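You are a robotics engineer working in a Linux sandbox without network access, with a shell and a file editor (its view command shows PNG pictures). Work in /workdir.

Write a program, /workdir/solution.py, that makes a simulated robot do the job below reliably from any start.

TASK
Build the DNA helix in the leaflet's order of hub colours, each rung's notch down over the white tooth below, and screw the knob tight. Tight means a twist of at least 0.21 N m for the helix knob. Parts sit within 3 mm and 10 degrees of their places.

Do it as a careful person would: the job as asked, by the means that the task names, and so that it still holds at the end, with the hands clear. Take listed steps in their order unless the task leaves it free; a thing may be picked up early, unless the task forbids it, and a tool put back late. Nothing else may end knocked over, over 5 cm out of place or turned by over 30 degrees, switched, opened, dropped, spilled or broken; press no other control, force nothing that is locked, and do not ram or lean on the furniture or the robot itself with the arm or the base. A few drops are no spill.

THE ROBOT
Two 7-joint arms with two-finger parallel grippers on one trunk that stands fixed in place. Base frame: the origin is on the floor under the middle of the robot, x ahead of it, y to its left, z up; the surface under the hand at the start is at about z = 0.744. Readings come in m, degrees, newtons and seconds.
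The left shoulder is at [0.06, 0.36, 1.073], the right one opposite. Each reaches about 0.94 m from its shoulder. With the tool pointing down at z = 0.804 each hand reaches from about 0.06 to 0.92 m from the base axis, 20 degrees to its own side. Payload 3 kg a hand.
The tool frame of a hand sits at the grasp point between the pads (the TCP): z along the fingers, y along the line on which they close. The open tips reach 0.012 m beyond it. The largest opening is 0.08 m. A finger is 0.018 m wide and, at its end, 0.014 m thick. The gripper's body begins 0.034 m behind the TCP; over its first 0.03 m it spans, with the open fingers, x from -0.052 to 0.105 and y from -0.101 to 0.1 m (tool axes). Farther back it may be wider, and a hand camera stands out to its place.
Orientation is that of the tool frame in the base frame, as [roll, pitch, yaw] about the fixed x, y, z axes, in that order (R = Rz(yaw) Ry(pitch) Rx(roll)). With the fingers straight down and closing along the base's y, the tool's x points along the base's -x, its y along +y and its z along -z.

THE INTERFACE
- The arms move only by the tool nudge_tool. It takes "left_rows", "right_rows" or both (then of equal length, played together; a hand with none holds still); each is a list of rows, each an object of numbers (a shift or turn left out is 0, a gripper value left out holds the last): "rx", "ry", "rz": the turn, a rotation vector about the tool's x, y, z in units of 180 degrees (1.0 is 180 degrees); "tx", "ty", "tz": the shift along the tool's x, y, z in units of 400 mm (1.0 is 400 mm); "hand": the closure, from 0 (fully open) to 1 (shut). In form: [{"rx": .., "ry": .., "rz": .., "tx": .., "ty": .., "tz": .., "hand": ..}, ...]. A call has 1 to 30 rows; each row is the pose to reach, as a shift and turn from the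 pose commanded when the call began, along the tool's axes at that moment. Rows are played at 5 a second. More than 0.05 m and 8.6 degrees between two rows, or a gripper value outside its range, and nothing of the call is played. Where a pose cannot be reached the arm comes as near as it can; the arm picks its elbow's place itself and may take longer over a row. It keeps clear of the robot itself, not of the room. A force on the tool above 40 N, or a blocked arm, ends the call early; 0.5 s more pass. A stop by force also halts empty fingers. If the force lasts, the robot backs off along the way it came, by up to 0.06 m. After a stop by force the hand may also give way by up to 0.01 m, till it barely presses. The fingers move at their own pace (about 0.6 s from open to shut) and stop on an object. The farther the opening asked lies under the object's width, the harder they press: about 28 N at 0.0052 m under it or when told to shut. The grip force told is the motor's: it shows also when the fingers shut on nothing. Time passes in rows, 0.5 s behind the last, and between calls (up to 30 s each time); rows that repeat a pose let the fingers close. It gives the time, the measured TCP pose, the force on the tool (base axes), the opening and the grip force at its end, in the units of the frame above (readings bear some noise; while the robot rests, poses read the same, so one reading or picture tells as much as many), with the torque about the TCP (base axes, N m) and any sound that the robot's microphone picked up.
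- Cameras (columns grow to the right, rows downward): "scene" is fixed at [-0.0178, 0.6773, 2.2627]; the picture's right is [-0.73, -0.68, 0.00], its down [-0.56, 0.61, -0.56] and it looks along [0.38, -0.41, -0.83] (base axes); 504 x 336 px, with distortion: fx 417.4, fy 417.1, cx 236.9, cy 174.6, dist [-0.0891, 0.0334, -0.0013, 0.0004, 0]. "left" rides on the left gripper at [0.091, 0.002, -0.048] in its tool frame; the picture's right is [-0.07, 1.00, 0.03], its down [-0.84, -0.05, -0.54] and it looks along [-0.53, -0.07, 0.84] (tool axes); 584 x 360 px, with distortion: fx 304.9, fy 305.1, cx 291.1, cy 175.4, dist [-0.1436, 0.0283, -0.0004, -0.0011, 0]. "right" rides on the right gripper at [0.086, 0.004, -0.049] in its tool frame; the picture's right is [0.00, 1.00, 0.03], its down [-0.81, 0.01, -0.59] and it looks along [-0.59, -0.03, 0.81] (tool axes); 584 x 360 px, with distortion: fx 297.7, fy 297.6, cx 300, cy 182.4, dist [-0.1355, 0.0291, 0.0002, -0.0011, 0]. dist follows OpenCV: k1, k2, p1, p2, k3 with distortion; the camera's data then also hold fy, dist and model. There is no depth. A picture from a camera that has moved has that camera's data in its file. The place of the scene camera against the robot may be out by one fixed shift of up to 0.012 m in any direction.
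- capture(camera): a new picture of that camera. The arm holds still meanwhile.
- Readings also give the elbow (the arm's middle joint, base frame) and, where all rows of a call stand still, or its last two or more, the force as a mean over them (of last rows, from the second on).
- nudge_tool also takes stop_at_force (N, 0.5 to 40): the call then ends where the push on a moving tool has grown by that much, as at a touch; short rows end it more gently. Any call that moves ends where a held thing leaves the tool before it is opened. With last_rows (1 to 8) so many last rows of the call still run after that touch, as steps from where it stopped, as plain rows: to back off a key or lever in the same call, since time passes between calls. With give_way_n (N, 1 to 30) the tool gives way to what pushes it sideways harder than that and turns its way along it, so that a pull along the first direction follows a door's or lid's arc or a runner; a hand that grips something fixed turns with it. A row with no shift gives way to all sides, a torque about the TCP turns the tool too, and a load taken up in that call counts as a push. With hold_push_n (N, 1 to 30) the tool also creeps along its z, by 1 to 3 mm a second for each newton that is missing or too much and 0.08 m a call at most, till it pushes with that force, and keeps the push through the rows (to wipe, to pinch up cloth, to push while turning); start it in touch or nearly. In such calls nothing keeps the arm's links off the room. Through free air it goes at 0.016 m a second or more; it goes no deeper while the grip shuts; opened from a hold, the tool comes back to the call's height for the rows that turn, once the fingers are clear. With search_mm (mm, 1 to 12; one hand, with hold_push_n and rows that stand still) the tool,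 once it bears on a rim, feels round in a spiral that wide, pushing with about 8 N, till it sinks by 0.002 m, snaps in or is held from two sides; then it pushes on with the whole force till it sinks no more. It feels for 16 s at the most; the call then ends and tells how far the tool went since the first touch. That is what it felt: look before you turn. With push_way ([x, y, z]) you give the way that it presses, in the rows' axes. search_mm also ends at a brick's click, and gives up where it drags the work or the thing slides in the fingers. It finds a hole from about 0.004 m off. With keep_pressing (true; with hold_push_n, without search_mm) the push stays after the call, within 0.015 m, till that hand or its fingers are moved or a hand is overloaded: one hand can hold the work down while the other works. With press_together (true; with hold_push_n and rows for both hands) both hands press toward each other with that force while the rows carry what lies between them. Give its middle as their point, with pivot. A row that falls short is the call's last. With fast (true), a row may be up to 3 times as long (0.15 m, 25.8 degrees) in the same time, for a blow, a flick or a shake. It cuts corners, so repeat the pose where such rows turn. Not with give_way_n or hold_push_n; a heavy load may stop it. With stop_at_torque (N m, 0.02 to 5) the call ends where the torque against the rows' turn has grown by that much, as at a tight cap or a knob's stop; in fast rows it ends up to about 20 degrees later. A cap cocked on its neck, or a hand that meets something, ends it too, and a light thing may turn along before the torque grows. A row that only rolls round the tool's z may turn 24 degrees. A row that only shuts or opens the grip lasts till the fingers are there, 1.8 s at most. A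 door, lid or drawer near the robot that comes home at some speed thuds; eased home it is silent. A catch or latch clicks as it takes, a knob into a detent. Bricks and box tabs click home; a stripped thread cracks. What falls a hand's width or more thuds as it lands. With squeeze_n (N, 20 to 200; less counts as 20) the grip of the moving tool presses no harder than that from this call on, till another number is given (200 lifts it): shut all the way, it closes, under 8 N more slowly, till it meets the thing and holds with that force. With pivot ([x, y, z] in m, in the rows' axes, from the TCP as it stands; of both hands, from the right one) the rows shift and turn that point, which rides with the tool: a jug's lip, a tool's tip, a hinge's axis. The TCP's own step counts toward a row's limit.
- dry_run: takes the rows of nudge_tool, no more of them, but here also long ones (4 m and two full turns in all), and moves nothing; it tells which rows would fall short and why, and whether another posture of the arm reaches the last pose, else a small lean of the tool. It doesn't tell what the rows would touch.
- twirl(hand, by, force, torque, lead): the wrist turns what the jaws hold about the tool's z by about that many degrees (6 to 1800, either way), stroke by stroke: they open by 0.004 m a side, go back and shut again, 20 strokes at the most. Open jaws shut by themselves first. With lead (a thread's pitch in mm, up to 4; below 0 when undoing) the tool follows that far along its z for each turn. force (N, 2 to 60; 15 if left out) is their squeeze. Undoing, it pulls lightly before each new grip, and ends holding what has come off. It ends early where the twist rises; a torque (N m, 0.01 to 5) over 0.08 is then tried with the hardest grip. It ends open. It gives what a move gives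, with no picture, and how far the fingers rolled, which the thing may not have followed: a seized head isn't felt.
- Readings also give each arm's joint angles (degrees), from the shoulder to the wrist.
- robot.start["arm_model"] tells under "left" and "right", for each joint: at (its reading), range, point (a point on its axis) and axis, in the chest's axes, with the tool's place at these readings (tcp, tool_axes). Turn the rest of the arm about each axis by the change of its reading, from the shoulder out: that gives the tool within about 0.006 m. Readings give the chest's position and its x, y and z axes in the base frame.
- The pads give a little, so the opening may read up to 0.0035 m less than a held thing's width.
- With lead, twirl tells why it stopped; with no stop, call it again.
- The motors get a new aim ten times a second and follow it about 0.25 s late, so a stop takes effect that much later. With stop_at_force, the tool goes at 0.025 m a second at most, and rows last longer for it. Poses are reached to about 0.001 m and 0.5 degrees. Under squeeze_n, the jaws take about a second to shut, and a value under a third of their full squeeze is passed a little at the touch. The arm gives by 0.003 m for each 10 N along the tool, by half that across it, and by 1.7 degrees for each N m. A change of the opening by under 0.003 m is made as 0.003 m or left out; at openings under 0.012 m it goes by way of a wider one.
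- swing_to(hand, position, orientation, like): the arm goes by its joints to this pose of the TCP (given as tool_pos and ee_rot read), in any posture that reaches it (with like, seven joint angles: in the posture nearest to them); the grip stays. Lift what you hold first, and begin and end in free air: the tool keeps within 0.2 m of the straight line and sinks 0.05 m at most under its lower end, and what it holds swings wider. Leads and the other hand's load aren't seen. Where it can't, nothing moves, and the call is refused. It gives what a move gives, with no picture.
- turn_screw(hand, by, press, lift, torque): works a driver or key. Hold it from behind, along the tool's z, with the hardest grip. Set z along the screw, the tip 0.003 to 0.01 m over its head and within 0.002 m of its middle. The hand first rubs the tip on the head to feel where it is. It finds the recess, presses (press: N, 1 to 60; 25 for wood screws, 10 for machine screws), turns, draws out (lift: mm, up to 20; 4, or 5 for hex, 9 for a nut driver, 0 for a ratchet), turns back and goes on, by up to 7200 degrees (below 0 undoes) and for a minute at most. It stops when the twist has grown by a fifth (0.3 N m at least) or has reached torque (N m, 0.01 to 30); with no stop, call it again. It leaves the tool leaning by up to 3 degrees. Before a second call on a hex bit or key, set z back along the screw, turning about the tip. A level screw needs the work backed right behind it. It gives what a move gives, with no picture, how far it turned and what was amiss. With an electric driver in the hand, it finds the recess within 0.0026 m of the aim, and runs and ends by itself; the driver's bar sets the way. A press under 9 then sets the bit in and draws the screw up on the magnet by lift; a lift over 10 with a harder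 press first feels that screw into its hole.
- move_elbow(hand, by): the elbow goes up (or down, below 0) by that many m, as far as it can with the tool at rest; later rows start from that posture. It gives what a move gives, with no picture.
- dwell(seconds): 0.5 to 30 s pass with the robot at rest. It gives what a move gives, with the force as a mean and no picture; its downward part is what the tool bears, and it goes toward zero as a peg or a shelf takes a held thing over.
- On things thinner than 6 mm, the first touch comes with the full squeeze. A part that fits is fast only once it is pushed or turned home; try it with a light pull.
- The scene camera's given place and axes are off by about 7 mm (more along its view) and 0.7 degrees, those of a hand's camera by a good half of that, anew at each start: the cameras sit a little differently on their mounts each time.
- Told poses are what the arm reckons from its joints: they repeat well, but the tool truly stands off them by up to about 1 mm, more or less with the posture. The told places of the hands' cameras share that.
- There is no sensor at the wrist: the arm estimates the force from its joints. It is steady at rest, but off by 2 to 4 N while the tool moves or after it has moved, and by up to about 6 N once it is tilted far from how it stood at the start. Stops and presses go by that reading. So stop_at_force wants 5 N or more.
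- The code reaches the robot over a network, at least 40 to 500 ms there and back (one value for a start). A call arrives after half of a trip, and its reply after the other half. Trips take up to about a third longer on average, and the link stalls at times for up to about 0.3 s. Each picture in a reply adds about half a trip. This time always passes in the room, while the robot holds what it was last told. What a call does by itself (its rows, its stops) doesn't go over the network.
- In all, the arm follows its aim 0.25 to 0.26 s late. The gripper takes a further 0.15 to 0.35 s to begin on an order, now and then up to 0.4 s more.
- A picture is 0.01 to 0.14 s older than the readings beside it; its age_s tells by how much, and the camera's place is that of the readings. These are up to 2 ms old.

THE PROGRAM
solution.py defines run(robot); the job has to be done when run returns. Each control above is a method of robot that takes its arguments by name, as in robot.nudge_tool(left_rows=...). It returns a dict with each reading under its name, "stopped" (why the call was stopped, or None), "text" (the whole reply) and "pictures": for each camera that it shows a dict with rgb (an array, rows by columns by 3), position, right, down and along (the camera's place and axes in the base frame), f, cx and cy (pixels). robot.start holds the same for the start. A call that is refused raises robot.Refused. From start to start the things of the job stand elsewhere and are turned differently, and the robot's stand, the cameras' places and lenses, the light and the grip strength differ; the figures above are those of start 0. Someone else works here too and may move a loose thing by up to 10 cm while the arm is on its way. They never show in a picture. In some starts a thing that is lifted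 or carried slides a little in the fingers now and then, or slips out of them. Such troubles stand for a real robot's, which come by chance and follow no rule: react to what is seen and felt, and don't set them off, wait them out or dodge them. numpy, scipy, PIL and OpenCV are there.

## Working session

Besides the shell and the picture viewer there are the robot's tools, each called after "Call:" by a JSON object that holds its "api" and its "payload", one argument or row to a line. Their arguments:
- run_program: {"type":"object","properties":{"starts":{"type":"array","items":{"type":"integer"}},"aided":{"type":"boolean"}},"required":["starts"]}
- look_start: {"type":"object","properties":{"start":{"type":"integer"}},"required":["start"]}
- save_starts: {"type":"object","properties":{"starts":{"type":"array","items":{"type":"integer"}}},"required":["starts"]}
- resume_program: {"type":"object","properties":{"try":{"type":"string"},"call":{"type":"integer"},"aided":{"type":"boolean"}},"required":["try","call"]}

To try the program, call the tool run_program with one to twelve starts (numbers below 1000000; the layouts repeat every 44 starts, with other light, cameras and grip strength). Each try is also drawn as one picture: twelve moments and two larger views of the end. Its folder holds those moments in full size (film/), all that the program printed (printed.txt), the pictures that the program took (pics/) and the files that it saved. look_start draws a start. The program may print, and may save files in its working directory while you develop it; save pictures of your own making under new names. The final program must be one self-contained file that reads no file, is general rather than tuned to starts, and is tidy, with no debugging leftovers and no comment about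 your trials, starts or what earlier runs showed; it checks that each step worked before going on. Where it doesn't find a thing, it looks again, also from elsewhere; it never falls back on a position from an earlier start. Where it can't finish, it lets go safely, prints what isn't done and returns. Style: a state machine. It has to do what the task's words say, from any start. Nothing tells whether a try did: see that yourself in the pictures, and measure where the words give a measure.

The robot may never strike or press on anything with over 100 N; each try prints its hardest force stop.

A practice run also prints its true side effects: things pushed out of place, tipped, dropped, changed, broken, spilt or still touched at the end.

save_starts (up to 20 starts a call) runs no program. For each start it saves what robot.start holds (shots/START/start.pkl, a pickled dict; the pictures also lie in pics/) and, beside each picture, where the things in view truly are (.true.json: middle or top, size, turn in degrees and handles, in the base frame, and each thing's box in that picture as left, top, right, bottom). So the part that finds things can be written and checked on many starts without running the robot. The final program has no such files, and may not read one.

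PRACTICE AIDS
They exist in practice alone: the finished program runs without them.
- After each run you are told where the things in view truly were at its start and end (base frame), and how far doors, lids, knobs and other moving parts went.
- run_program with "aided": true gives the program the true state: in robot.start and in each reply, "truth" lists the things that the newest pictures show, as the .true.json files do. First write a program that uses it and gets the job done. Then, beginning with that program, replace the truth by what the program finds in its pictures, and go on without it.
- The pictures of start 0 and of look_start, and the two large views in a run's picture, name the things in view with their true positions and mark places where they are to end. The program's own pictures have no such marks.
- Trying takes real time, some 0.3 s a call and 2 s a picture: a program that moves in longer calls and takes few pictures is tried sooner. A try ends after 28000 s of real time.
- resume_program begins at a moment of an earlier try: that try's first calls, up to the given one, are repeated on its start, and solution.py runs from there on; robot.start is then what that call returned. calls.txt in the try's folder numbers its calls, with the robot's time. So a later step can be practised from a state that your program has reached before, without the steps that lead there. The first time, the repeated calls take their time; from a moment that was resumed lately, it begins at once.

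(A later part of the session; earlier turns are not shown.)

```bash
cd /workdir && cat src/p2_vision.py
```

```text
# ---------------------------------------------------------------------------- shapes
# A part is convex. Its tone names what marks it out in a picture; without one it only hides.
Part = namedtuple("Part", "points tone")


def drum(radius, low, high, tone=None):
    ring = heading(np.arange(0.0, 360.0, 6.0)) * radius
    return Part(np.vstack([ring + UP * low, ring + UP * high]), tone)


def block(xs, ys, zs, tone=None):
    return Part(np.array(list(product(xs, ys, zs)), float), tone)


@lru_cache
def rung_parts(colour):
    across, heights = (-BAR_HALF, BAR_HALF), (BAR_LOW, BAR_HIGH)
    parts = [drum(HUB_RADIUS, 0.0, HUB_HEIGHT, colour),
             drum(HUB_RADIUS, HUB_HEIGHT, HUB_HEIGHT, "any"),
             drum(HOLE_RADIUS, HUB_HEIGHT, HUB_HEIGHT, "dark"),
             block((-BAR_END, -0.014), across, heights, colour),
             block((0.014, BAR_END), across, heights, PARTNER[colour])]
    parts += [block((side * BAR_END, side * RUNG_HALF), (-CAP_HALF, CAP_HALF), (0.001, 0.014))
              for side in (-1, 1)]
    tooth = drum(0.003, HUB_HEIGHT, HUB_HEIGHT + TOOTH_HEIGHT).points
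    parts.append(Part(tooth + heading(NOTCH + TWIST) * TOOTH_ORBIT, None))
    parts.append(block((-0.004, 0.004), (-HUB_RADIUS, -0.012), (0.0, HUB_HEIGHT)))
    return parts


BASE_PARTS = [drum(BASE_RADIUS, 0.0, BASE_HEIGHT, "black")]
ROD_PARTS = [drum(ROD_RADIUS, COLLAR_TOP, ROD_TOP, "any")]
STAND_PARTS = BASE_PARTS + ROD_PARTS + [drum(HUB_RADIUS, COLLAR_TOP, COLLAR_TOP, "any")]
KNOB_PARTS = [drum(KNOB_RADIUS - 0.0014, STEM_HEIGHT, KNOB_HEIGHT - 0.001, "black"),
              drum(STEM_RADIUS, 0.0, STEM_HEIGHT, "black")]
TRAY_PARTS = [block((-TRAY_HALF[0], TRAY_HALF[0]), (-TRAY_HALF[1], TRAY_HALF[1]),
                    (0.0, TRAY_RIM), "tan")]


def parts_of(thing):
    return rung_parts(thing.colour) if thing.colour else KNOB_PARTS


def finger_parts(opening, margin):
    """The two fingers in the tool's frame."""
    inner = opening / 2 - margin
    tips = block((-0.009 - margin, 0.009 + margin), (inner, inner + 0.014 + 2 * margin),
                 (0.012 + margin,)).points
    roots = block((-0.012 - margin, 0.012 + margin), (inner, inner + 0.03 + 2 * margin),
                  (-0.04,)).points
    return [Part(np.vstack([tips, roots]) * (1, side, 1), None) for side in (-1, 1)]


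def moved(parts, frame):
    """The parts as mere screens, put in this frame."""
    return [Part(frame(part.points), None) for part in parts]


# ---------------------------------------------------------------------------- pictures
def told_frame(picture):
    axes = np.array([picture["right"], picture["down"], picture["along"]], float).T
    return Frame(Rotation.from_matrix(axes).as_matrix(), np.array(picture["position"], float))


def colour_cast(picture):
    """Most of a wide view is grey table, so its commonest tint is the camera's own."""
    rgb = picture["rgb"].reshape(-1, 3) + 1.0
    return np.median(rgb / rgb.mean(axis=1, keepdims=True), axis=0)


class View:
    """A picture with the place of its camera. What the screens hide reads as NaN."""

    def __init__(self, picture, frame, cast, screens=()):
        self.frame = frame
        self.focal = np.array([picture["f"], picture.get("fy", picture["f"])])
        self.centre = np.array([picture["cx"], picture["cy"]])
        self.dist = np.array(picture.get("dist", np.zeros(5)), float)
        self.rgb = (picture["rgb"] / cast).astype(np.float32)
        self.blind = np.zeros(self.rgb.shape[:2], np.uint8)
        for screen in screens:
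            hull = cv2.convexHull(np.round(self.project(screen.points)).astype(np.int32))
            cv2.fillConvexPoly(self.blind, hull, 1)

    def project(self, points, frame=None):
        local = (frame or self.frame).inverse()(points)
        depth = np.maximum(local[..., 2], 0.01)
        x, y = local[..., 0] / depth, local[..., 1] / depth
        k1, k2, p1, p2, k3 = self.dist
        r2 = np.minimum(x * x + y * y, 3.0)
        gain = 1 + r2 * (k1 + r2 * (k2 + r2 * k3))
        bent = np.stack([x * (gain + 2 * p1 * y) + p2 * (r2 + 2 * x * x),
                         y * (gain + 2 * p2 * x) + p1 * (r2 + 2 * y * y)], axis=-1)
        return np.clip(bent * self.focal + self.centre, -1e4, 1e4)

    def on_level(self, pixel, z):
        """The point at height z that this pixel shows."""
        bent = ((np.asarray(pixel, float) - self.centre) / self.focal).reshape(1, 1, 2)
        flat = cv2.undistortPoints(bent, np.eye(3), self.dist).ravel()
        ray = self.frame.R @ np.append(flat, 1.0)
        return self.frame.p + ray * (z - self.frame.p[2]) / ray[2]

    @cached_property
    def tones(self):
        """For each tone a picture that rises by about 1 from the background to the thing."""
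        smooth = cv2.GaussianBlur(self.rgb, (0, 0), 0.6)
        smooth[self.blind > 0] = np.nan
        total = smooth.sum(axis=2) + 15.0
        red, green, blue = np.moveaxis(smooth, 2, 0) / total
        chroma = (red - green) / np.sqrt(2) + 1j * (red + green - 2 * blue) / np.sqrt(6)
        tones = {"dark": -2.0 * np.log(total), "vivid": np.abs(chroma) / 0.25}
        for colour, hue in HUE.items():
            tint = chroma * np.exp(-1j * np.radians(hue))
            tones[colour] = np.clip(tint.real - 1.2 * np.abs(tint.imag), 0.0, None) / 0.22
        tan = (chroma * np.exp(-1j * np.radians(TRAY_HUE))).real
        tones["tan"] = np.clip(tan, 0.0, 0.07) / 0.05
        tones["black"] = tones["dark"] - 0.4 * tones["tan"]
        tones["any"] = np.dstack([tones["dark"], 4 * chroma.real, 4 * chroma.imag])
        return {name: layer.astype(np.float32) for name, layer in tones.items()}

    def read(self, tone, pixels):
        pixels = pixels.astype(np.float32)
        return cv2.remap(self.tones[tone], pixels[..., 0], pixels[..., 1], cv2.INTER_LINEAR,
                         borderValue=np.nan)

    def sample(self, tone, points):
        return self.read(tone, self.project(points))

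    def shows(self, point):
        return bool(np.isfinite(self.sample("dark", np.reshape(point, (1, 1, 3)))))


def level_grid(middle, half_x, half_y, step):
    """Points of a level patch, rows along x and columns along y."""
    xs, ys = np.meshgrid(np.arange(-half_x, half_x, step), np.arange(-half_y, half_y, step),
                         indexing="ij")
    return middle + np.stack([xs, ys, np.zeros_like(xs)], axis=-1)


def peaks(score, floor, apart):
    """Indices of the local maxima above the floor, best first."""
    crest = cv2.dilate(score, np.ones((apart, apart), np.uint8))
    found = np.argwhere((score >= crest) & (score > floor))
    return sorted(map(tuple, found), key=lambda index: -score[index])


# ---------------------------------------------------------------------------- outline fitting
Fit = namedtuple("Fit", "frame support seen")


def outline(view, frame, parts, screens):
    """Yields tone, points (in the thing's frame) and outward picture normals along the parts'
    outlines, without the stretches that another part or a screen covers. A flat part is a
    marking on top: it covers nothing, and the outlined parts do not cover it."""
    solids = [frame(part.points) for part in parts] + [screen.points for screen in screens]
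    marking = [np.ptp(part.points[:, 2]) == 0 for part in parts] + [False] * len(screens)
    plain = [part.tone is None for part in parts] + [True] * len(screens)
    flats = [view.project(points) for points in solids]
    rings = [cv2.convexHull(flat.astype(np.float32), returnPoints=False)[:, 0] for flat in flats]
    walls = []
    for flat, ring in zip(flats, rings):
        sides = np.roll(flat[ring], -1, axis=0) - flat[ring]
        lengths = np.linalg.norm(sides, axis=1) + 1e-9
        walls.append((flat[ring], sides[:, ::-1] * (1, -1) / lengths[:, None], lengths))
    for index, part in enumerate(parts):
        if part.tone is None:
            continue
        _, normals, lengths = walls[index]
        ends = np.cumsum(lengths)
        marks = np.linspace(0.0, ends[-1], int(np.clip(ends[-1] / 2, 8, 400)), endpoint=False)
        side = np.searchsorted(ends, marks, side="right")
        corners = part.points[rings[index]]
        left = ((ends[side] - marks) / lengths[side])[:, None]
        points = corners[side] * left + np.roll(corners, -1, axis=0)[side] * (1 - left)
        pixels = view.project(frame(points))
        free = np.ones(len(points), bool)
        for other, (starts, outward, _) in enumerate(walls):
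            if plain[other] or not (other == index or marking[other] or marking[index]):
                free &= np.max(pixels @ outward.T - np.sum(starts * outward, axis=1), axis=1) > 1.0
        if free.any():
            yield part.tone, points[free], normals[side][free]


def edges(view, tone, pixels, normals, reach):
    """Where the tone falls off along each normal: the offset in pixels, whether there is such
    an edge, and whether the place shows in the picture at all."""
    steps = np.arange(-reach - 1.5, reach + 1.6, 0.5)
    profile = view.read(tone, pixels[:, None] + steps[:, None] * normals[:, None])
    fall = profile[:, :-4] - profile[:, 4:]
    if tone == "any":
        fall = np.linalg.norm(fall, axis=2)
    visible = np.isfinite(fall).all(axis=1)
    fall = np.nan_to_num(fall)
    steps = steps[2:-2]
    crest = (fall[:, 1:-1] >= fall[:, :-2]) & (fall[:, 1:-1] > fall[:, 2:])
    merit = crest * fall[:, 1:-1] * np.exp(-0.5 * (steps[1:-1] / reach) ** 2)
    best = np.argmax(merit, axis=1)
    before, peak, after = (fall[np.arange(len(fall)), best + shift] for shift in range(3))
    bend = np.maximum(2 * peak - before - after, 1e-6)
    offset = steps[best + 1] + 0.25 * np.clip((after - before) / bend, -1, 1)
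    return offset, visible & (merit.max(axis=1) > 0.12), visible


def nudged(frame, change):
    """The frame after a small shift (m) and turn (degrees) along its own x, y, z."""
    return frame @ placed(change[:3], change[5], change[4], change[3])


def fit_outline(views, parts, frame, spread, screens=(), reaches=(5, 3, 2, 1.5, 1.5)):
    """Moves the frame till the parts' outlines lie on the edges in the views. The spread says
    how far it may be off along and about its x, y and z. Support is the share of the outline
    in view that found its edge."""
    spread = np.asarray(spread, float)
    change = np.zeros(6)
    support = seen = 0
    for reach in reaches:
        now = nudged(frame, change * spread)
        probes = [nudged(frame, (change + 0.01 * axis) * spread) for axis in np.eye(6)]
        slopes, offsets, seen = [np.zeros((0, 6))], [np.zeros(0)], 0
        for view in views:
            for tone, points, normals in outline(view, now, parts, screens):
                pixels = view.project(now(points))
                offset, found, visible = edges(view, tone, pixels, normals, reach)
                slope = [np.sum((view.project(probe(points)) - pixels) * normals, axis=1) / 0.01
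                         for probe in probes]
                slopes.append(np.transpose(slope)[found])
                offsets.append(offset[found])
                seen += int(visible.sum())
        slopes, offsets = np.vstack(slopes), np.concatenate(offsets)
        step = np.zeros(6)
        for width in (reach, reach / 2, reach / 3, reach / 3):
            weights = 0.5 / (1 + ((offsets - slopes @ step) / width) ** 2) ** 2
            weighted = slopes.T * weights
            step = np.linalg.solve(weighted @ slopes + np.eye(6), weighted @ offsets - change)
        change += step
        support = np.sum(np.abs(offsets - slopes @ step) < 1.0) / max(seen, 1)
    return Fit(nudged(frame, change * spread), support, seen)


def fit_thing(views, parts, frame, spread, screens=()):
    """The bars pin a rung down except along their length, so several places are tried."""
    fits = [fit_outline(views, parts, frame @ placed((slide, 0.0, 0.0)), spread, screens)
            for slide in (0.0, 0.005, -0.005)]
    return max(fits, key=lambda fit: fit.support)


def flat_spread(shift, turn):
    return (shift, shift, 0.0, 0.0, 0.0, turn)


def upright(frame, colour=""):
    return Thing(frame.p, bearing(frame.R[:, 0]), colour)


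# ---------------------------------------------------------------------------- finding things
def find_rungs(view, middle, half_x, half_y, ground):
    """The rungs that lie flat within this patch; ground(p) is the floor's point under p."""
    step = 0.002
    grid = level_grid(middle + UP * 0.011, half_x, half_y, step)
    pixels = view.project(grid)
    disc = cv2.getStructuringElement(cv2.MORPH_ELLIPSE, (15, 15)).astype(np.float32)
    yaws = np.arange(0.0, 360.0, 4.0)
    spokes = heading(yaws)[:, None] * np.linspace(0.021, 0.044, 8)[:, None]

    def paint(colour, where):
        return np.clip((np.nan_to_num(view.read(colour, where)) - 0.4) / 0.2, 0, 1)

    hints = []
    for colour in HUE:
        filled = cv2.filter2D(paint(colour, pixels), -1, disc / disc.sum())
        for index in peaks(cv2.GaussianBlur(filled, (0, 0), 1.0), 0.55, 9):
            own = paint(colour, view.project(grid[index] - spokes)).mean(axis=1)
            other = paint(PARTNER[colour], view.project(grid[index] + spokes)).mean(axis=1)
            bars = gaussian_filter1d(np.sqrt(own * other), 1.5, mode="wrap")
            if bars.max() > 0.35:
                hints.append((bars.max() + filled[index], colour,
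                              placed(ground(grid[index]), yaws[np.argmax(bars)])))
    rungs = []
    for _, colour, frame in sorted(hints, key=lambda hint: -hint[0]):
        fit = fit_thing([view], rung_parts(colour), frame @ placed((0.003, 0.0, 0.0)),
                        flat_spread(0.005, 8.0))
        if fit.support > 0.5 and all(gap(rung.p, fit.frame.p) > 0.025 for rung in rungs):
            rungs.append(upright(fit.frame, colour))
    return rungs


def find_threaded(views, goal, foot):
    """The frame of the rung on the rod at about the goal's height, however it is turned."""
    yaws = [rung.yaw for view in views
            for rung in find_rungs(view, goal.p, 0.02, 0.02, lambda _: goal.p)
            if rung.colour == goal.colour]
    rod = moved([drum(ROD_RADIUS, goal.p[2] - foot[2] + HUB_HEIGHT, ROD_TOP)], placed(foot))
    fits = [fit_outline(views, rung_parts(goal.colour), placed(goal.p + UP * lift, yaw),
                        (0.0004, 0.0004, 0.003, 1.5, 1.5, 5.0), rod)
            for yaw in (goal.yaw, goal.yaw + 13, goal.yaw - 13, *yaws[:2]) for lift in (0.0, 0.003)]
    best = max(fits, key=lambda fit: fit.support)
    return best.frame if best.support > 0.55 and best.seen > 40 else None


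def find_discs(views, middle, half_x, half_y, parts):
    """Places of a black round thing standing at the middle's height, the likeliest first."""
    radius, top = parts[0].points[:, 0].max(), parts[0].points[:, 2].max()
    step = min(radius / 10, 0.003)
    grid = level_grid(middle + UP * 0.8 * top, half_x + 2 * radius, half_y + 2 * radius, step)
    around = heading(np.arange(0.0, 360.0, 15.0))

    def shifted(layer, shift):
        matrix = np.float32([[1, 0, -shift[1] / step], [0, 1, -shift[0] / step]])
        return cv2.warpAffine(layer, matrix, layer.shape[::-1], borderValue=np.nan)

    total, seen = np.zeros(grid.shape[:2]), np.zeros(grid.shape[:2])
    for view in views:
        black, vivid = view.sample("black", grid), view.sample("vivid", grid)
        for way in around:
            inside, outside = way * (0.95 * radius - 0.005), way * (1.03 * radius + 0.005)
            rim = np.tanh(2.0 * (shifted(black, inside) - shifted(black, outside)))
            rim -= shifted(vivid, inside) > 0.5
            total += np.nan_to_num(rim)
            seen += np.isfinite(rim)
    score = cv2.GaussianBlur(total / np.maximum(seen, len(around)), (0, 0), 1.0)
    found = []
    for index in peaks(score, 0.22, int(2 * radius / step))[:20]:
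        fit = fit_outline(views, parts, placed(grid[index] - UP * 0.8 * top),
                          flat_spread(0.005, 0.0))
        if fit.support > 0.3:
            found.append((fit.support * score[index], fit.frame.p))
    return [place for _, place in sorted(found, key=lambda item: -item[0])]


def find_trays(views, middle, half_x, half_y):
    """The trays on the table at the middle's height."""
    step = 0.004
    length, width = (2 * half / step for half in TRAY_HALF)
    hints = []
    for yaw in np.arange(0.0, 180.0, 4.0):
        reach = np.hypot(half_x, half_y)
        grid = placed(middle + UP * TRAY_RIM, yaw)(level_grid(np.zeros(3), reach, reach, step))
        layers = np.sign([view.sample("tan", grid) - 0.45 for view in views])
        tan = np.nansum(layers, axis=0) / np.maximum(np.isfinite(layers).sum(axis=0), 1)
        inner, edge, outer = (cv2.boxFilter(tan, -1, (round(width + grow), round(length + grow)),
                                            normalize=False) for grow in (-8, 0, 8))
        score = (2 * edge - inner - outer) / (16 * (length + width))
        hints += [(score[index], placed(grid[index] - UP * TRAY_RIM, yaw))
                  for index in peaks(score, 0.45, 25)]
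    trays = []
    for _, frame in sorted(hints, key=lambda hint: -hint[0]):
        if len(trays) < 2 and all(gap(tray.p, frame.p) > 0.2 for tray in trays):
            trays.append(upright(fit_outline(views, TRAY_PARTS, frame,
                                             flat_spread(0.01, 3.0)).frame))
    return trays


def find_tooth(views, foot):
    """The yaw of the bare stand, from the white tooth on its collar; None if none shows."""
    yaws = np.arange(0.0, 360.0)
    orbits = TOOTH_ORBIT + np.linspace(-0.002, 0.002, 5)[:, None, None]
    scores = []
    for view in views:
        frame = fit_outline([view], STAND_PARTS, placed(foot), (0.002, 0.002, 0.001, 0, 0, 0)).frame
        ring = frame(heading(yaws + NOTCH) * orbits + UP * (COLLAR_TOP + TOOTH_HEIGHT / 2))
        light = np.exp(-view.sample("dark", ring) / 2).mean(axis=0)
        sight = unit((frame.p - view.frame.p) * (1, 1, 0))
        spokes = ring[2] - frame.p
        light[(spokes @ sight > 0) & (np.abs(np.cross(spokes, sight)[:, 2]) < 0.0065)] = np.nan
        scores.append(light / np.nanmedian(light) - 1)
    score = np.nansum(scores, axis=0) / np.maximum(np.isfinite(scores).sum(axis=0), 1)
    best = np.argmax(gaussian_filter1d(score, 5.0, mode="wrap"))
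    if not score[best] > 0.4:
        return None
    around = np.arange(-30, 31)
    weights = np.clip(score[(best + around) % 360] / score[best] - 0.3, 0.0, 0.4)
    return wrap(yaws[best] + np.average(around, weights=weights))


def rod_offset(view, foot, low):
    """The level direction across the line of sight, and how far the rod (above the height low)
    stands off the foot in that direction; None for that if its two edges do not show."""
    across = unit(np.cross(UP, foot - view.frame.p))
    step = 0.0002
    shifts = np.arange(-0.012, 0.012, step)
    heights = np.linspace(max(low, ROD_TOP - 0.08), ROD_TOP - 0.003, 50)
    points = foot + shifts[:, None] * across + heights[:, None, None] * UP
    pixel = gap(foot, view.frame.p) / view.focal[0]
    edge = np.linalg.norm(view.sample("any", points + across * pixel / 2)
                          - view.sample("any", points - across * pixel / 2), axis=2)
    rows = np.isfinite(edge).all(axis=1)
    if rows.sum() < 8:
        return across, None
    profile = np.tanh(edge[rows] / 0.3).mean(axis=0)
    radius = round(ROD_RADIUS / step)
    beyond = np.maximum(np.roll(profile, radius + 12), np.roll(profile, -radius - 12))
    score = np.sqrt(np.roll(profile, radius) * np.roll(profile, -radius)) - beyond / 2
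    score[np.abs(shifts) > 0.005] = 0.0
    return across, shifts[np.argmax(score)] if score.max() > 0.08 else None


def fit_mount(views, sightings):
    """From rungs seen in several views of one camera: how the camera truly sits against the
    place that the views assume, and the typical miss in pixels (infinite if few were seen)."""
    hubs, rows = [], []
    for view, rungs in zip(views, sightings):
        for rung in rungs:
            same = [number for number, hub in enumerate(hubs)
                    if hub.colour == rung.colour and gap(hub.p, rung.p) < 0.03]
            if not same:
                hubs.append(rung)
            rows.append((view, same[0] if same else len(hubs) - 1,
                         view.project(rung.p + UP * HUB_HEIGHT)))
    if len(rows) < len(hubs) + 8:
        return placed(np.zeros(3)), np.inf
    spread = np.array([0.004] * 3 + [0.5] * 3)

    def misses(guess):
        fix = nudged(placed(np.zeros(3)), guess[:6] * spread)
        tops = [hub.p + np.append(0.01 * shift, HUB_HEIGHT)
                for hub, shift in zip(hubs, guess[6:].reshape(-1, 2))]
        return np.concatenate([view.project(tops[number], view.frame @ fix) - pixel
                               for view, number, pixel in rows])

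    guess = np.zeros(6 + 2 * len(hubs))
    for loss in ("soft_l1", "cauchy"):
        guess = least_squares(lambda guess: np.append(misses(guess) / 0.5, guess[:6]),
                              guess, loss=loss).x
    return nudged(placed(np.zeros(3)), guess[:6] * spread), np.median(np.abs(misses(guess)))


# ---------------------------------------------------------------------------- the leaflet
def find_header(view, stand):
    """The frame of the leaflet's top line: a long dark ridge, level, somewhere behind the
    stand. Its x points away from the reader. None if no such line shows."""
    step = 0.002
    middle = stand + (0.32, 0.0, HEADER_HEIGHT)
    grid = level_grid(middle, 0.3, 0.5, step)
    above, on, below = (cv2.blur(view.sample("dark", grid + UP * rise), (3, 1))
                        for rise in (0.007, 0.0, -0.007))
    ridge = np.clip(np.nan_to_num(on - np.maximum(above, below)), -0.1, 0.5)
    centre = (ridge.shape[1] / 2, ridge.shape[0] / 2)
    best = (0.12, None)
    for yaw in np.arange(-35.0, 35.0, 0.5):
        level = cv2.warpAffine(ridge, cv2.getRotationMatrix2D(centre, -yaw, 1.0), ridge.shape[::-1])
        score = cv2.blur(level, (int(0.8 * SHEET_WIDTH / step), 3))
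        index = np.unravel_index(np.argmax(score), score.shape)
        if score[index] > best[0]:
            best = (score[index], placed(middle, yaw) @ placed(grid[index] - middle))
    return best[1]


# Bold capitals in hundredths of an em: the advance, then strokes as x, y, x, y, ...
GLYPHS = {
    "B": (72, (14, 6, 14, 66, 50, 66, 58, 53, 48, 38, 14, 38, 50, 37, 60, 21, 50, 6, 14, 6)),
    "D": (72, (14, 6, 14, 66, 45, 66, 58, 53, 60, 36, 58, 19, 45, 6, 14, 6)),
    "E": (67, (56, 66, 14, 66, 14, 6, 57, 6), (14, 37, 53, 37)),
    "G": (78, (63, 54, 52, 66, 28, 66, 13, 50, 13, 22, 28, 6, 50, 6, 65, 14, 65, 32, 46, 32)),
    "L": (61, (14, 66, 14, 6, 53, 6)),
    "N": (72, (14, 6, 14, 66, 58, 6, 58, 66)),
    "O": (78, (28, 6, 12, 22, 12, 50, 28, 66, 50, 66, 66, 50, 66, 22, 50, 6, 28, 6)),
    "R": (72, (14, 6, 14, 66, 50, 66, 59, 52, 48, 37, 14, 37), (42, 35, 61, 6)),
    "U": (72, (14, 66, 14, 20, 26, 6, 46, 6, 58, 20, 58, 66)),
    "W": (94, (9, 66, 25, 6, 47, 66, 69, 6, 85, 66)),
    "Y": (67, (11, 66, 33, 32, 56, 66), (33, 32, 33, 6)),
}
SPACE = 28


@lru_cache
def word_picture(word):
    """The word between two spaces at 16 pixels an em, blurred, and its advance in pixels."""
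    advance = SPACE + sum(GLYPHS[letter][0] for letter in word)
    ink = np.zeros((100, advance + SPACE), np.uint8)
    pen = SPACE
    for letter in word:
        width, *strokes = GLYPHS[letter]
        lines = [np.reshape(stroke, (-1, 2)) + (pen, 14) for stroke in strokes]
        cv2.polylines(ink, [line.astype(np.int32) for line in lines], False, 255, 13)
        pen += width
    small = cv2.resize(ink[::-1].astype(np.float32), None, fx=0.16, fy=0.16,
                       interpolation=cv2.INTER_AREA)
    small = cv2.GaussianBlur(small, (0, 0), 1.8)
    return small - small.mean(axis=1, keepdims=True), round(advance * 0.16)


def best_wording(strip, counts):
    """The order of these colour words that fits the end of the strip best: (score, order,
    the column where the last word ends)."""
    level = gaussian_filter1d(strip, 40.0, axis=1)
    matches = {}
    for colour in counts:
        picture, advance = word_picture(colour.upper())
        match = cv2.matchTemplate(strip - level, picture, cv2.TM_CCOEFF_NORMED).max(axis=0)
        matches[colour] = np.pad(match * advance, (0, picture.shape[1] - 1))

    @lru_cache(maxsize=None)
    def tail(left):
        """For each column, the score of the words left if they begin there, and the first."""
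        if not left:
            ink = cv2.blur(strip[6:-6].mean(axis=0)[None] - strip.min(axis=0), (25, 1))[0]
            return -150.0 * np.roll(ink, -17) / max(np.percentile(ink, 75), 0.05), None
        options = []
        for colour in sorted(set(left)):
            index = left.index(colour)
            rest = tail(left[:index] + left[index + 1:])[0]
            advance = word_picture(colour.upper())[1]
            rest = np.pad(maximum_filter1d(rest, 3)[advance:], (0, advance), constant_values=-1e4)
            options.append(matches[colour] + rest)
        return np.max(options, axis=0), np.array(sorted(set(left)))[np.argmax(options, axis=0)]

    left = sorted(counts.elements())
    score = tail(tuple(left))[0]
    column, order = int(np.argmax(score)), []
    while left:
        order.append(str(tail(tuple(left))[1][column]))
        left.remove(order[-1])
        column += word_picture(order[-1].upper())[1] - 1
        column += int(np.argmax(tail(tuple(left))[0][column:column + 3]))
    return score.max(), tuple(order), column


def read_header(view, header, counts):
    """The colours that the top line lists, and the frame at the sheet's middle on that line.
    None if the words match badly or are partly hidden."""
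    readings = []
    for scale in np.arange(0.955, 1.05, 0.015):
        step = scale * LETTER_SIZE / 16
        along, down = np.meshgrid(np.arange(0.3, -0.3, -step), np.arange(-9.5, 10) * step)
        points = np.stack([np.zeros_like(along), along, -down], axis=-1)
        dark = view.sample("dark", (header @ placed(np.zeros(3), 0.0, SHEET_LEAN))(points))
        score, order, end = best_wording(np.nan_to_num(dark - dark.min(axis=0)), counts)
        length = sum(word_picture(colour.upper())[1] for colour in order)
        whole = np.isfinite(dark[:, max(end - length, 0):end + 40]).all()
        readings.append((score / length, order, along[0, end], whole))
    match, order, end, whole = max(readings)
    if match < 0.6 or not whole:
        return None
    return order, header @ placed((0.0, end + HEADER_END, 0.0))
```

```bash
cd /workdir && cat src/p3_motion.py
```

```text
# ---------------------------------------------------------------------------- the room
class Trouble(Exception):
    """A step did not work."""


def cloud(xs, ys, zs, pad):
    return [(*point, pad) for point in product(xs, ys, zs)]


@lru_cache
def hand_cloud(opening):
    """Points of the hand in the tool's frame, each with the room that it wants around it.
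    Only the first TIP_POINTS may come near the floor."""
    def fingers(xs, depths, zs, pad):
        return cloud(xs, np.outer((-1, 1), opening / 2 + np.array(depths)).ravel(), zs, pad)

    return np.array(
        fingers(np.linspace(-0.009, 0.009, 5), np.linspace(0, 0.014, 4), (0.012, 0.006, 0), 0.001)
        + fingers((-0.009, 0, 0.009), (0, 0.009, 0.018), (-0.008, -0.016), 0.002)
        + fingers((-0.01, 0.01), (0, 0.013, 0.026), (-0.028,), 0.004)
        + cloud((-0.022, 0, 0.022), np.linspace(-0.09, 0.09, 11), (-0.044, -0.07, -0.1), 0.012)
        + cloud((-0.046,), (-0.01, 0, 0.01), (-0.05, -0.075), 0.008)
        + cloud((0.079,), (-0.016, -0.005, 0.005, 0.016), (-0.034,), 0.004)
        + cloud((0.092,), (-0.016, -0.005, 0.005, 0.016), (-0.047,), 0.004)
        + cloud((0.105,), (-0.016, -0.005, 0.005, 0.016), (-0.06,), 0.004)
        + [(0.075, 0, -0.07, 0.018), (0.05, 0, -0.09, 0.018),
           (0, 0, -0.14, 0.06), (0, 0, -0.21, 0.075)])


TIP_POINTS = 120
RUNG_CLOUD = np.array(cloud(np.linspace(-0.05, 0.05, 7), (-0.011, 0.011), (0.008,), 0.008))
KNOB_CLOUD = np.array([(0.0, 0.0, 0.012, 0.016)])
Solid = namedtuple("Solid", "frame half rounding")


def post(foot, radius, height):
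    return Solid(placed(foot), (radius, radius, height), radius)


def rung_solids(rung):
    frame = rung.frame
    return [post(rung.p, HUB_RADIUS, HUB_HEIGHT + TOOTH_HEIGHT),
            Solid(frame, (CAP_ORBIT, 0.006, 0.012), 0.0),
            *(Solid(frame @ placed((side * CAP_ORBIT, 0.0, 0.0)), (0.005, CAP_HALF, 0.015), 0.003)
              for side in (-1, 1))]


def tray_solids(tray):
    long, wide = TRAY_HALF
    walls = [((side * (long - TRAY_WALL / 2), 0.0, 0.0), (TRAY_WALL / 2, wide, TRAY_RIM))
             for side in (-1, 1)]
    walls += [((0.0, side * (wide - TRAY_WALL / 2), 0.0), (long, TRAY_WALL / 2, TRAY_RIM))
              for side in (-1, 1)]
    return [Solid(tray.frame @ placed(middle), half, 0.0) for middle, half in walls]


class Obstacles:
    """Boxes with rounded upright edges, over a floor."""

    def __init__(self, solids, floor):
        self.floor = floor
        self.axes = np.array([solid.frame.R for solid in solids])
        self.middles = np.array([solid.frame.p for solid in solids])
        self.halves = np.array([solid.half for solid in solids])
        self.roundings = np.array([solid.rounding for solid in solids])

    def distance(self, points):
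        """From each point to the nearest box."""
        middle = points.mean(axis=0)
        spans = np.linalg.norm(self.halves, axis=1) + np.linalg.norm(points - middle, axis=1).max()
        near = np.linalg.norm(self.middles - middle, axis=1) < spans + 0.1
        rounding = self.roundings[near, None]
        out = np.abs((points - self.middles[near, None]) @ self.axes[near]) - self.halves[near, None]
        x, y, z = out[..., 0] + rounding, out[..., 1] + rounding, out[..., 2]
        level = np.hypot(np.maximum(x, 0), np.maximum(y, 0)) - rounding
        return np.hypot(np.maximum(level, 0), np.maximum(z, 0)).min(axis=0, initial=0.1)

    def clearance(self, pose, opening, load=None):
        """The room that the hand and its load (a cloud in the tool's frame) have to spare."""
        hand = hand_cloud(round(opening, 3))
        spots = hand if load is None else np.vstack([hand, load])
        points = pose.frame(spots[:, :3])
        over_floor = (points[:, 2] - self.floor - spots[:, 3])[TIP_POINTS:len(hand)]
        return min(np.min(self.distance(points) - spots[:, 3]), over_floor.min())


@dataclass
class Room:
    """What is known of the table and the things on it."""
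    table: float = 0.744
    stand: Thing = None
    sheet: Frame = None
    knob: Thing = None
    trays: list = field(default_factory=list)
    rungs: list = field(default_factory=list)
    stack: list = field(default_factory=list)

    def ground(self, p):
        """The point of the table or of a tray's floor under p."""
        inside = any(np.all(np.abs(tray.frame.inverse()(p)[:2]) < TRAY_HALF) for tray in self.trays)
        return np.array([p[0], p[1], self.table + TRAY_FLOOR * inside])

    def seat(self, level):
        """The point on the rod's axis where the rung of this level rests."""
        return self.stand.p + UP * (COLLAR_TOP + HUB_HEIGHT * level)

    def is_free(self, p, margin):
        """Whether p lies off the stand and this far from the middle lines of the known rungs."""
        spines = [rung.frame(np.linspace((-0.04, 0, 0), (0.04, 0, 0), 9)) for rung in self.rungs]
        return (gap(p, self.stand.p) > BASE_RADIUS
                and all(gap(p, point) > margin for spine in spines for point in spine))

    def add(self, thing):
        if thing.colour:
            self.rungs.append(thing)
        else:
            self.knob = thing

    def remove(self, thing):
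        if thing.colour:
            self.rungs.remove(thing)
        else:
            self.knob = None

    def screens(self):
        """What stands up from the table and may hide, or be mistaken for, a loose thing."""
        parts = []
        if self.sheet:
            sheet = block((0.0,), np.linspace(-0.5, 0.5, 9) * SHEET_WIDTH, np.linspace(-0.28, 0.01, 7))
            parts += moved([sheet], self.sheet @ placed(np.zeros(3), 0.0, SHEET_LEAN))
        if self.stack:
            top = self.seat(len(self.stack))[2] - self.table
            parts += moved([drum(RUNG_HALF, COLLAR_TOP, top)], self.stand.frame)
        return parts

    def obstacles(self, without=None):
        """All that the hands must keep off, but for one thing. Of the stand, the base and the
        bare rod always count."""
        if self.stand is None:
            everything = Solid(placed((0.8, 0.0, self.table)), (0.4, 1.0, 0.28), 0.0)
            return Obstacles([everything], self.table)
        # Until the leaflet is found, all the room behind the stand counts as taken.
        sheet = self.sheet or placed(self.stand.p + (0.2, 0.0, HEADER_HEIGHT))
        width = SHEET_WIDTH / 2 + 0.015 if self.sheet else 0.6
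        slope = sheet @ placed(np.zeros(3), 0.0, SHEET_LEAN) @ placed((0.094, 0.0, -0.175))
        solids = [Solid(slope, (0.1, width, 0.2), 0.0),
                  Solid(sheet @ placed((0.33, 0.0, 0.0)), (0.3, 1.5, 1.5), 0.0),
                  post(self.stand.p, BASE_RADIUS + 0.002, 0.017)]
        if without is self.stand:
            solids.append(post(self.stand.p, ROD_RADIUS, ROD_TOP))
        else:
            solids += [post(self.stand.p, HUB_RADIUS, COLLAR_TOP + TOOTH_HEIGHT),
                       post(self.stand.p, 0.012, ROD_TOP + 0.003)]
        if without is not self.stand and self.stack:
            solids.append(post(self.stand.p, RUNG_HALF + 0.003,
                               self.seat(len(self.stack))[2] - self.table))
        if self.knob not in (None, without):
            solids.append(post(self.knob.p, KNOB_RADIUS + 0.001, KNOB_HEIGHT))
        solids += [solid for rung in self.rungs if rung is not without
                   for solid in rung_solids(rung)]
        solids += [solid for tray in self.trays for solid in tray_solids(tray)]
        return Obstacles(solids, self.table + 0.002)


# ---------------------------------------------------------------------------- grips
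@dataclass(frozen=True, eq=False)
class Grip:
    """A way to hold a thing: the TCP's pose in the thing's frame, how wide the fingers come
    down, what the opening reads once they hold, and how much it is disliked."""
    local: Pose
    opening: float
    width: float
    cost: float = 0.0

    def on(self, thing):
        return Pose(thing.frame(self.local.p), thing.yaw + self.local.yaw, self.local.tilt)

    def load(self, thing):
        """The held thing's cloud in the tool's frame."""
        spots = RUNG_CLOUD if thing.colour else KNOB_CLOUD
        return np.column_stack([self.local.frame.inverse()(spots[:, :3]), spots[:, 3]])


def pinch(spot, yaw, tilt, tips=0.0013):
    """The pose that has the fingers' lowest corners this high and their ends around the spot."""
    sine, cosine = np.sin(np.radians(tilt)), np.cos(np.radians(tilt))
    height = tips + 0.012 * cosine + 0.009 * abs(sine)
    return Pose(spot - heading(yaw) * 0.0095 * sine + UP * height, yaw, tilt)


# The rod passes the hand only if it holds a bar and leans well away from the hub.
THREADING_GRIPS = [Grip(pinch(-0.0312 * heading(yaw), yaw, 27.0), 0.026, 0.0114)
                   for yaw in (0.0, 180.0)]
SCREWING_GRIP = Grip(pinch(np.zeros(3), 0.0, 0.0, 0.0065), 0.05, 0.031)
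TILTS = (0.0, 8.0, 14.0, 20.0, 27.0, -15.0, -27.0)


@lru_cache
def carrying_grips(is_rung):
    """Grips that will do to bring a thing to a better place, the best liked first."""
    grips = []
    if not is_rung:
        for tilt, tips, opening in product(TILTS, (0.0055, 0.0142), (0.05, 0.041)):
            cost = abs(tilt) / 30 + (opening < 0.05) / 2 + (tips > 0.01) * (1 + abs(tilt) / 10)
            grips.append(Grip(pinch(np.zeros(3), 0.0, tilt, tips), opening, 0.031, cost))
        return sorted(grips, key=lambda grip: grip.cost)
    for side, yaw, tilt in product((-1, 1), (0.0, 180.0), TILTS):
        lean = abs(tilt) / 60
        grips += [Grip(pinch(side * 0.0312 * heading(0.0), yaw, tilt), opening, 0.0114, cost + lean)
                  for opening, cost in ((0.028, 0.0), (0.021, 0.3), (0.018, 0.7))]
        grips += [Grip(pinch(np.zeros(3), yaw + side * skew, tilt), 0.042, 0.031, 2.0 + lean)
                  for skew in (12.0, 28.0)]
        for end, (opening, cost) in product((1, -1), ((0.024, 1.0), (0.018, 1.4))):
            # A cap rises towards its anticlockwise end, which is the easier one to hold.
            spot = side * np.array([CAP_ORBIT - 0.0005, end * 0.018, 0.0])
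            grips.append(Grip(pinch(spot, yaw + 90.0, tilt), opening, 0.008,
                              cost + lean + (end < 0) * (1.2 + 6 * lean)))
    return sorted(grips, key=lambda grip: grip.cost)


# ---------------------------------------------------------------------------- the arms
OPEN = 0.08


class Arm:
    """One arm with its hand and camera. The readings are shared with the other arm."""

    def __init__(self, robot, readings, side):
        self.robot, self.readings, self.side = robot, readings, side
        self.sign = 1 if side == "left" else -1
        self.shoulder = np.array([0.06, 0.36 * self.sign, readings["chest position"][2]])
        self.aim = Pose(np.zeros(3), 0.0)
        self.resume()
        self.opening = OPEN
        self.held = self.grip = None
        picture = robot.capture(camera=side)["pictures"][side]
        self.mount = self.tool().inverse() @ told_frame(picture)
        self.cast = colour_cast(picture)
        self.fix = placed(np.zeros(3))

    def reading(self, name):
        return np.array(self.readings[f"{self.side}_{name}"], float)

    def call(self, control, **arguments):
        """Runs a control, keeps its readings, and tells why it stopped, if it did."""
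        try:
            reply = getattr(self.robot, control)(**arguments)
        except self.robot.Refused as refusal:
            raise Trouble(f"the {self.side} arm refused {control}: {refusal}") from refusal
        self.readings.update(reply)
        return reply["stopped"]

    def tool(self):
        return placed(self.reading("tool_pos"), *self.reading("ee_rot")[::-1])

    def resume(self):
        """Takes the measured pose as the commanded one."""
        self.aim = Pose.of(self.tool(), self.aim.yaw)

    def miss(self, pose):
        """How far the tool is off this pose, a degree counting as 1.5 mm."""
        error = pose.frame.inverse() @ self.tool()
        return max(np.linalg.norm(error.p),
                   0.0015 * np.degrees(Rotation.from_matrix(error.R).magnitude()))

    # ---- reach
    def wrist(self, pose):
        along = pose.frame.R[:, 2]
        flange = pose.p - 0.207 * along
        inward = self.shoulder - flange
        return flange + 0.088 * unit(inward - along * (inward @ along))

    def twist(self, pose):
        """How far the last joint is from the middle of its travel."""
        return pose.yaw - bearing(pose.p - self.shoulder) + 45.0 * self.sign

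    def spare_reach(self, pose):
        stretch = np.linalg.norm(self.wrist(pose) - self.shoulder)
        return min(0.717 - stretch, stretch - 0.25)

    def reaches(self, pose, spare=0.0):
        return abs(self.twist(pose)) < 135.0 and self.spare_reach(pose) >= spare

    def unwound(self, pose):
        """The same pose with its yaw counted so that the last joint can follow."""
        twist = self.twist(pose)
        return replace(pose, yaw=pose.yaw + wrap(twist) - twist)

    def bulk(self, pose):
        """Middles and radii of balls that cover the hand and the forearm."""
        balls = np.array([(0, -0.06, -0.07, 0.055), (0, 0, -0.07, 0.06), (0, 0.06, -0.07, 0.055),
                          (0, -0.035, -0.01, 0.035), (0, 0.035, -0.01, 0.035),
                          (0.085, 0, -0.055, 0.035), (0, 0, -0.14, 0.06), (0, 0, -0.22, 0.07)])
        wrist = self.wrist(pose)
        way = unit(wrist - self.shoulder)
        stretch = min(np.linalg.norm(wrist - self.shoulder), 0.719)
        along = (stretch ** 2 + 0.327 ** 2 - 0.393 ** 2) / (2 * stretch)
        rise = np.sqrt(max(0.327 ** 2 - along ** 2, 0.0))
        elbow = self.shoulder + way * along + unit(UP - way * way[2]) * rise
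        return (np.vstack([pose.frame(balls[:, :3]), np.linspace(wrist, elbow, 5)]),
                np.append(balls[:, 3], np.full(5, 0.08)))

    def apart(self, pose, other, other_pose=None):
        """The gap between this arm at that pose and the other arm."""
        mine, my_radii = self.bulk(pose)
        theirs, their_radii = other.bulk(other_pose or other.aim)
        return np.min(np.linalg.norm(mine[:, None] - theirs, axis=2) - my_radii[:, None] - their_radii)

    # ---- moving
    def play(self, poses, closure=None, **options):
        """Plays poses as rows, and tells why the robot stopped, if it did."""
        for first in range(0, len(poses), 30):
            rows = []
            for pose in poses[first:first + 30]:
                step = self.aim.frame.inverse() @ pose.frame
                turn = Rotation.from_matrix(step.R).as_rotvec() / np.pi
                rows.append(dict(zip(("tx", "ty", "tz", "rx", "ry", "rz"),
                                     map(float, (*step.p / 0.4, *turn)))))
                if closure is not None:
                    rows[-1]["hand"] = closure
            stopped = self.call("nudge_tool", **{f"{self.side}_rows": rows}, **options)
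            self.aim = poses[first + len(rows) - 1]
            if stopped:
                self.resume()
                return stopped
        return None

    def move(self, *goals, step=0.04, within=0.004):
        """Goes through free air by way of these poses, and makes sure that it arrives."""
        for _ in range(3):
            poses = [self.aim]
            for goal in goals:
                poses += poses[-1].towards(goal, step, 7.5)
            stopped = self.play(poses[1:] + poses[-1:])
            if stopped:
                raise Trouble(f"the {self.side} arm was stopped: {stopped}")
            if self.miss(goals[-1]) > within:
                self.play([self.aim] * 2)
            if self.miss(goals[-1]) <= within:
                return
            self.resume()
            goals = goals[-1:]
        if self.miss(goals[-1]) > within + 0.002:
            raise Trouble(f"the {self.side} arm does not get to {goals[-1].p.round(3)}")

    def feel_to(self, goal, step=0.003, force=8.0):
        """Creeps to the goal. False if something is in the way. The force reading wanders, so
        a stop counts only if the hand gets no farther when it tries again."""
        for _ in range(6):
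            before = self.aim.p
            if not self.play(self.aim.towards(goal, step, 1.5) + [goal], stop_at_force=force):
                return True
            if np.linalg.norm(self.aim.p - before) < 0.002:
                break
            step = min(step, 0.001)
        return False

    def spread(self, opening):
        """Sets the fingers to this opening; 0 grips. Returns what the opening then reads."""
        self.opening = opening
        self.play([self.aim], closure=1.0 - opening / OPEN)
        self.play([self.aim], closure=1.0 - opening / OPEN)
        return float(self.reading("opening"))

    def holds(self):
        return self.held is not None and abs(self.reading("opening") - self.grip.width) < 0.0035

    def held_frame(self):
        return self.tool() @ self.grip.local.frame.inverse()

    def load(self):
        return None if self.held is None else self.grip.load(self.held)

    # ---- seeing
    def facing(self, target, distance, yaw, tilt):
        """The pose from which the camera has the target a little short of its picture's middle."""
        axes = Pose(np.zeros(3), yaw, tilt).frame.R
        sight = axes @ self.mount.R @ unit(np.array([0.0, -0.05, 1.0]))
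        return self.unwound(Pose(target - sight * distance - axes @ self.mount.p, yaw, tilt))

    def snap(self):
        """A picture, with the fingers' places in it."""
        self.play([self.aim])
        picture = self.robot.capture(camera=self.side)["pictures"][self.side]
        return picture, moved(finger_parts(float(self.reading("opening")), 0.006), self.tool())

    def develop(self, shot, screens=()):
        picture, fingers = shot
        return View(picture, told_frame(picture) @ self.fix, self.cast, [*fingers, *screens])

    def view(self, screens=()):
        return self.develop(self.snap(), screens)
```

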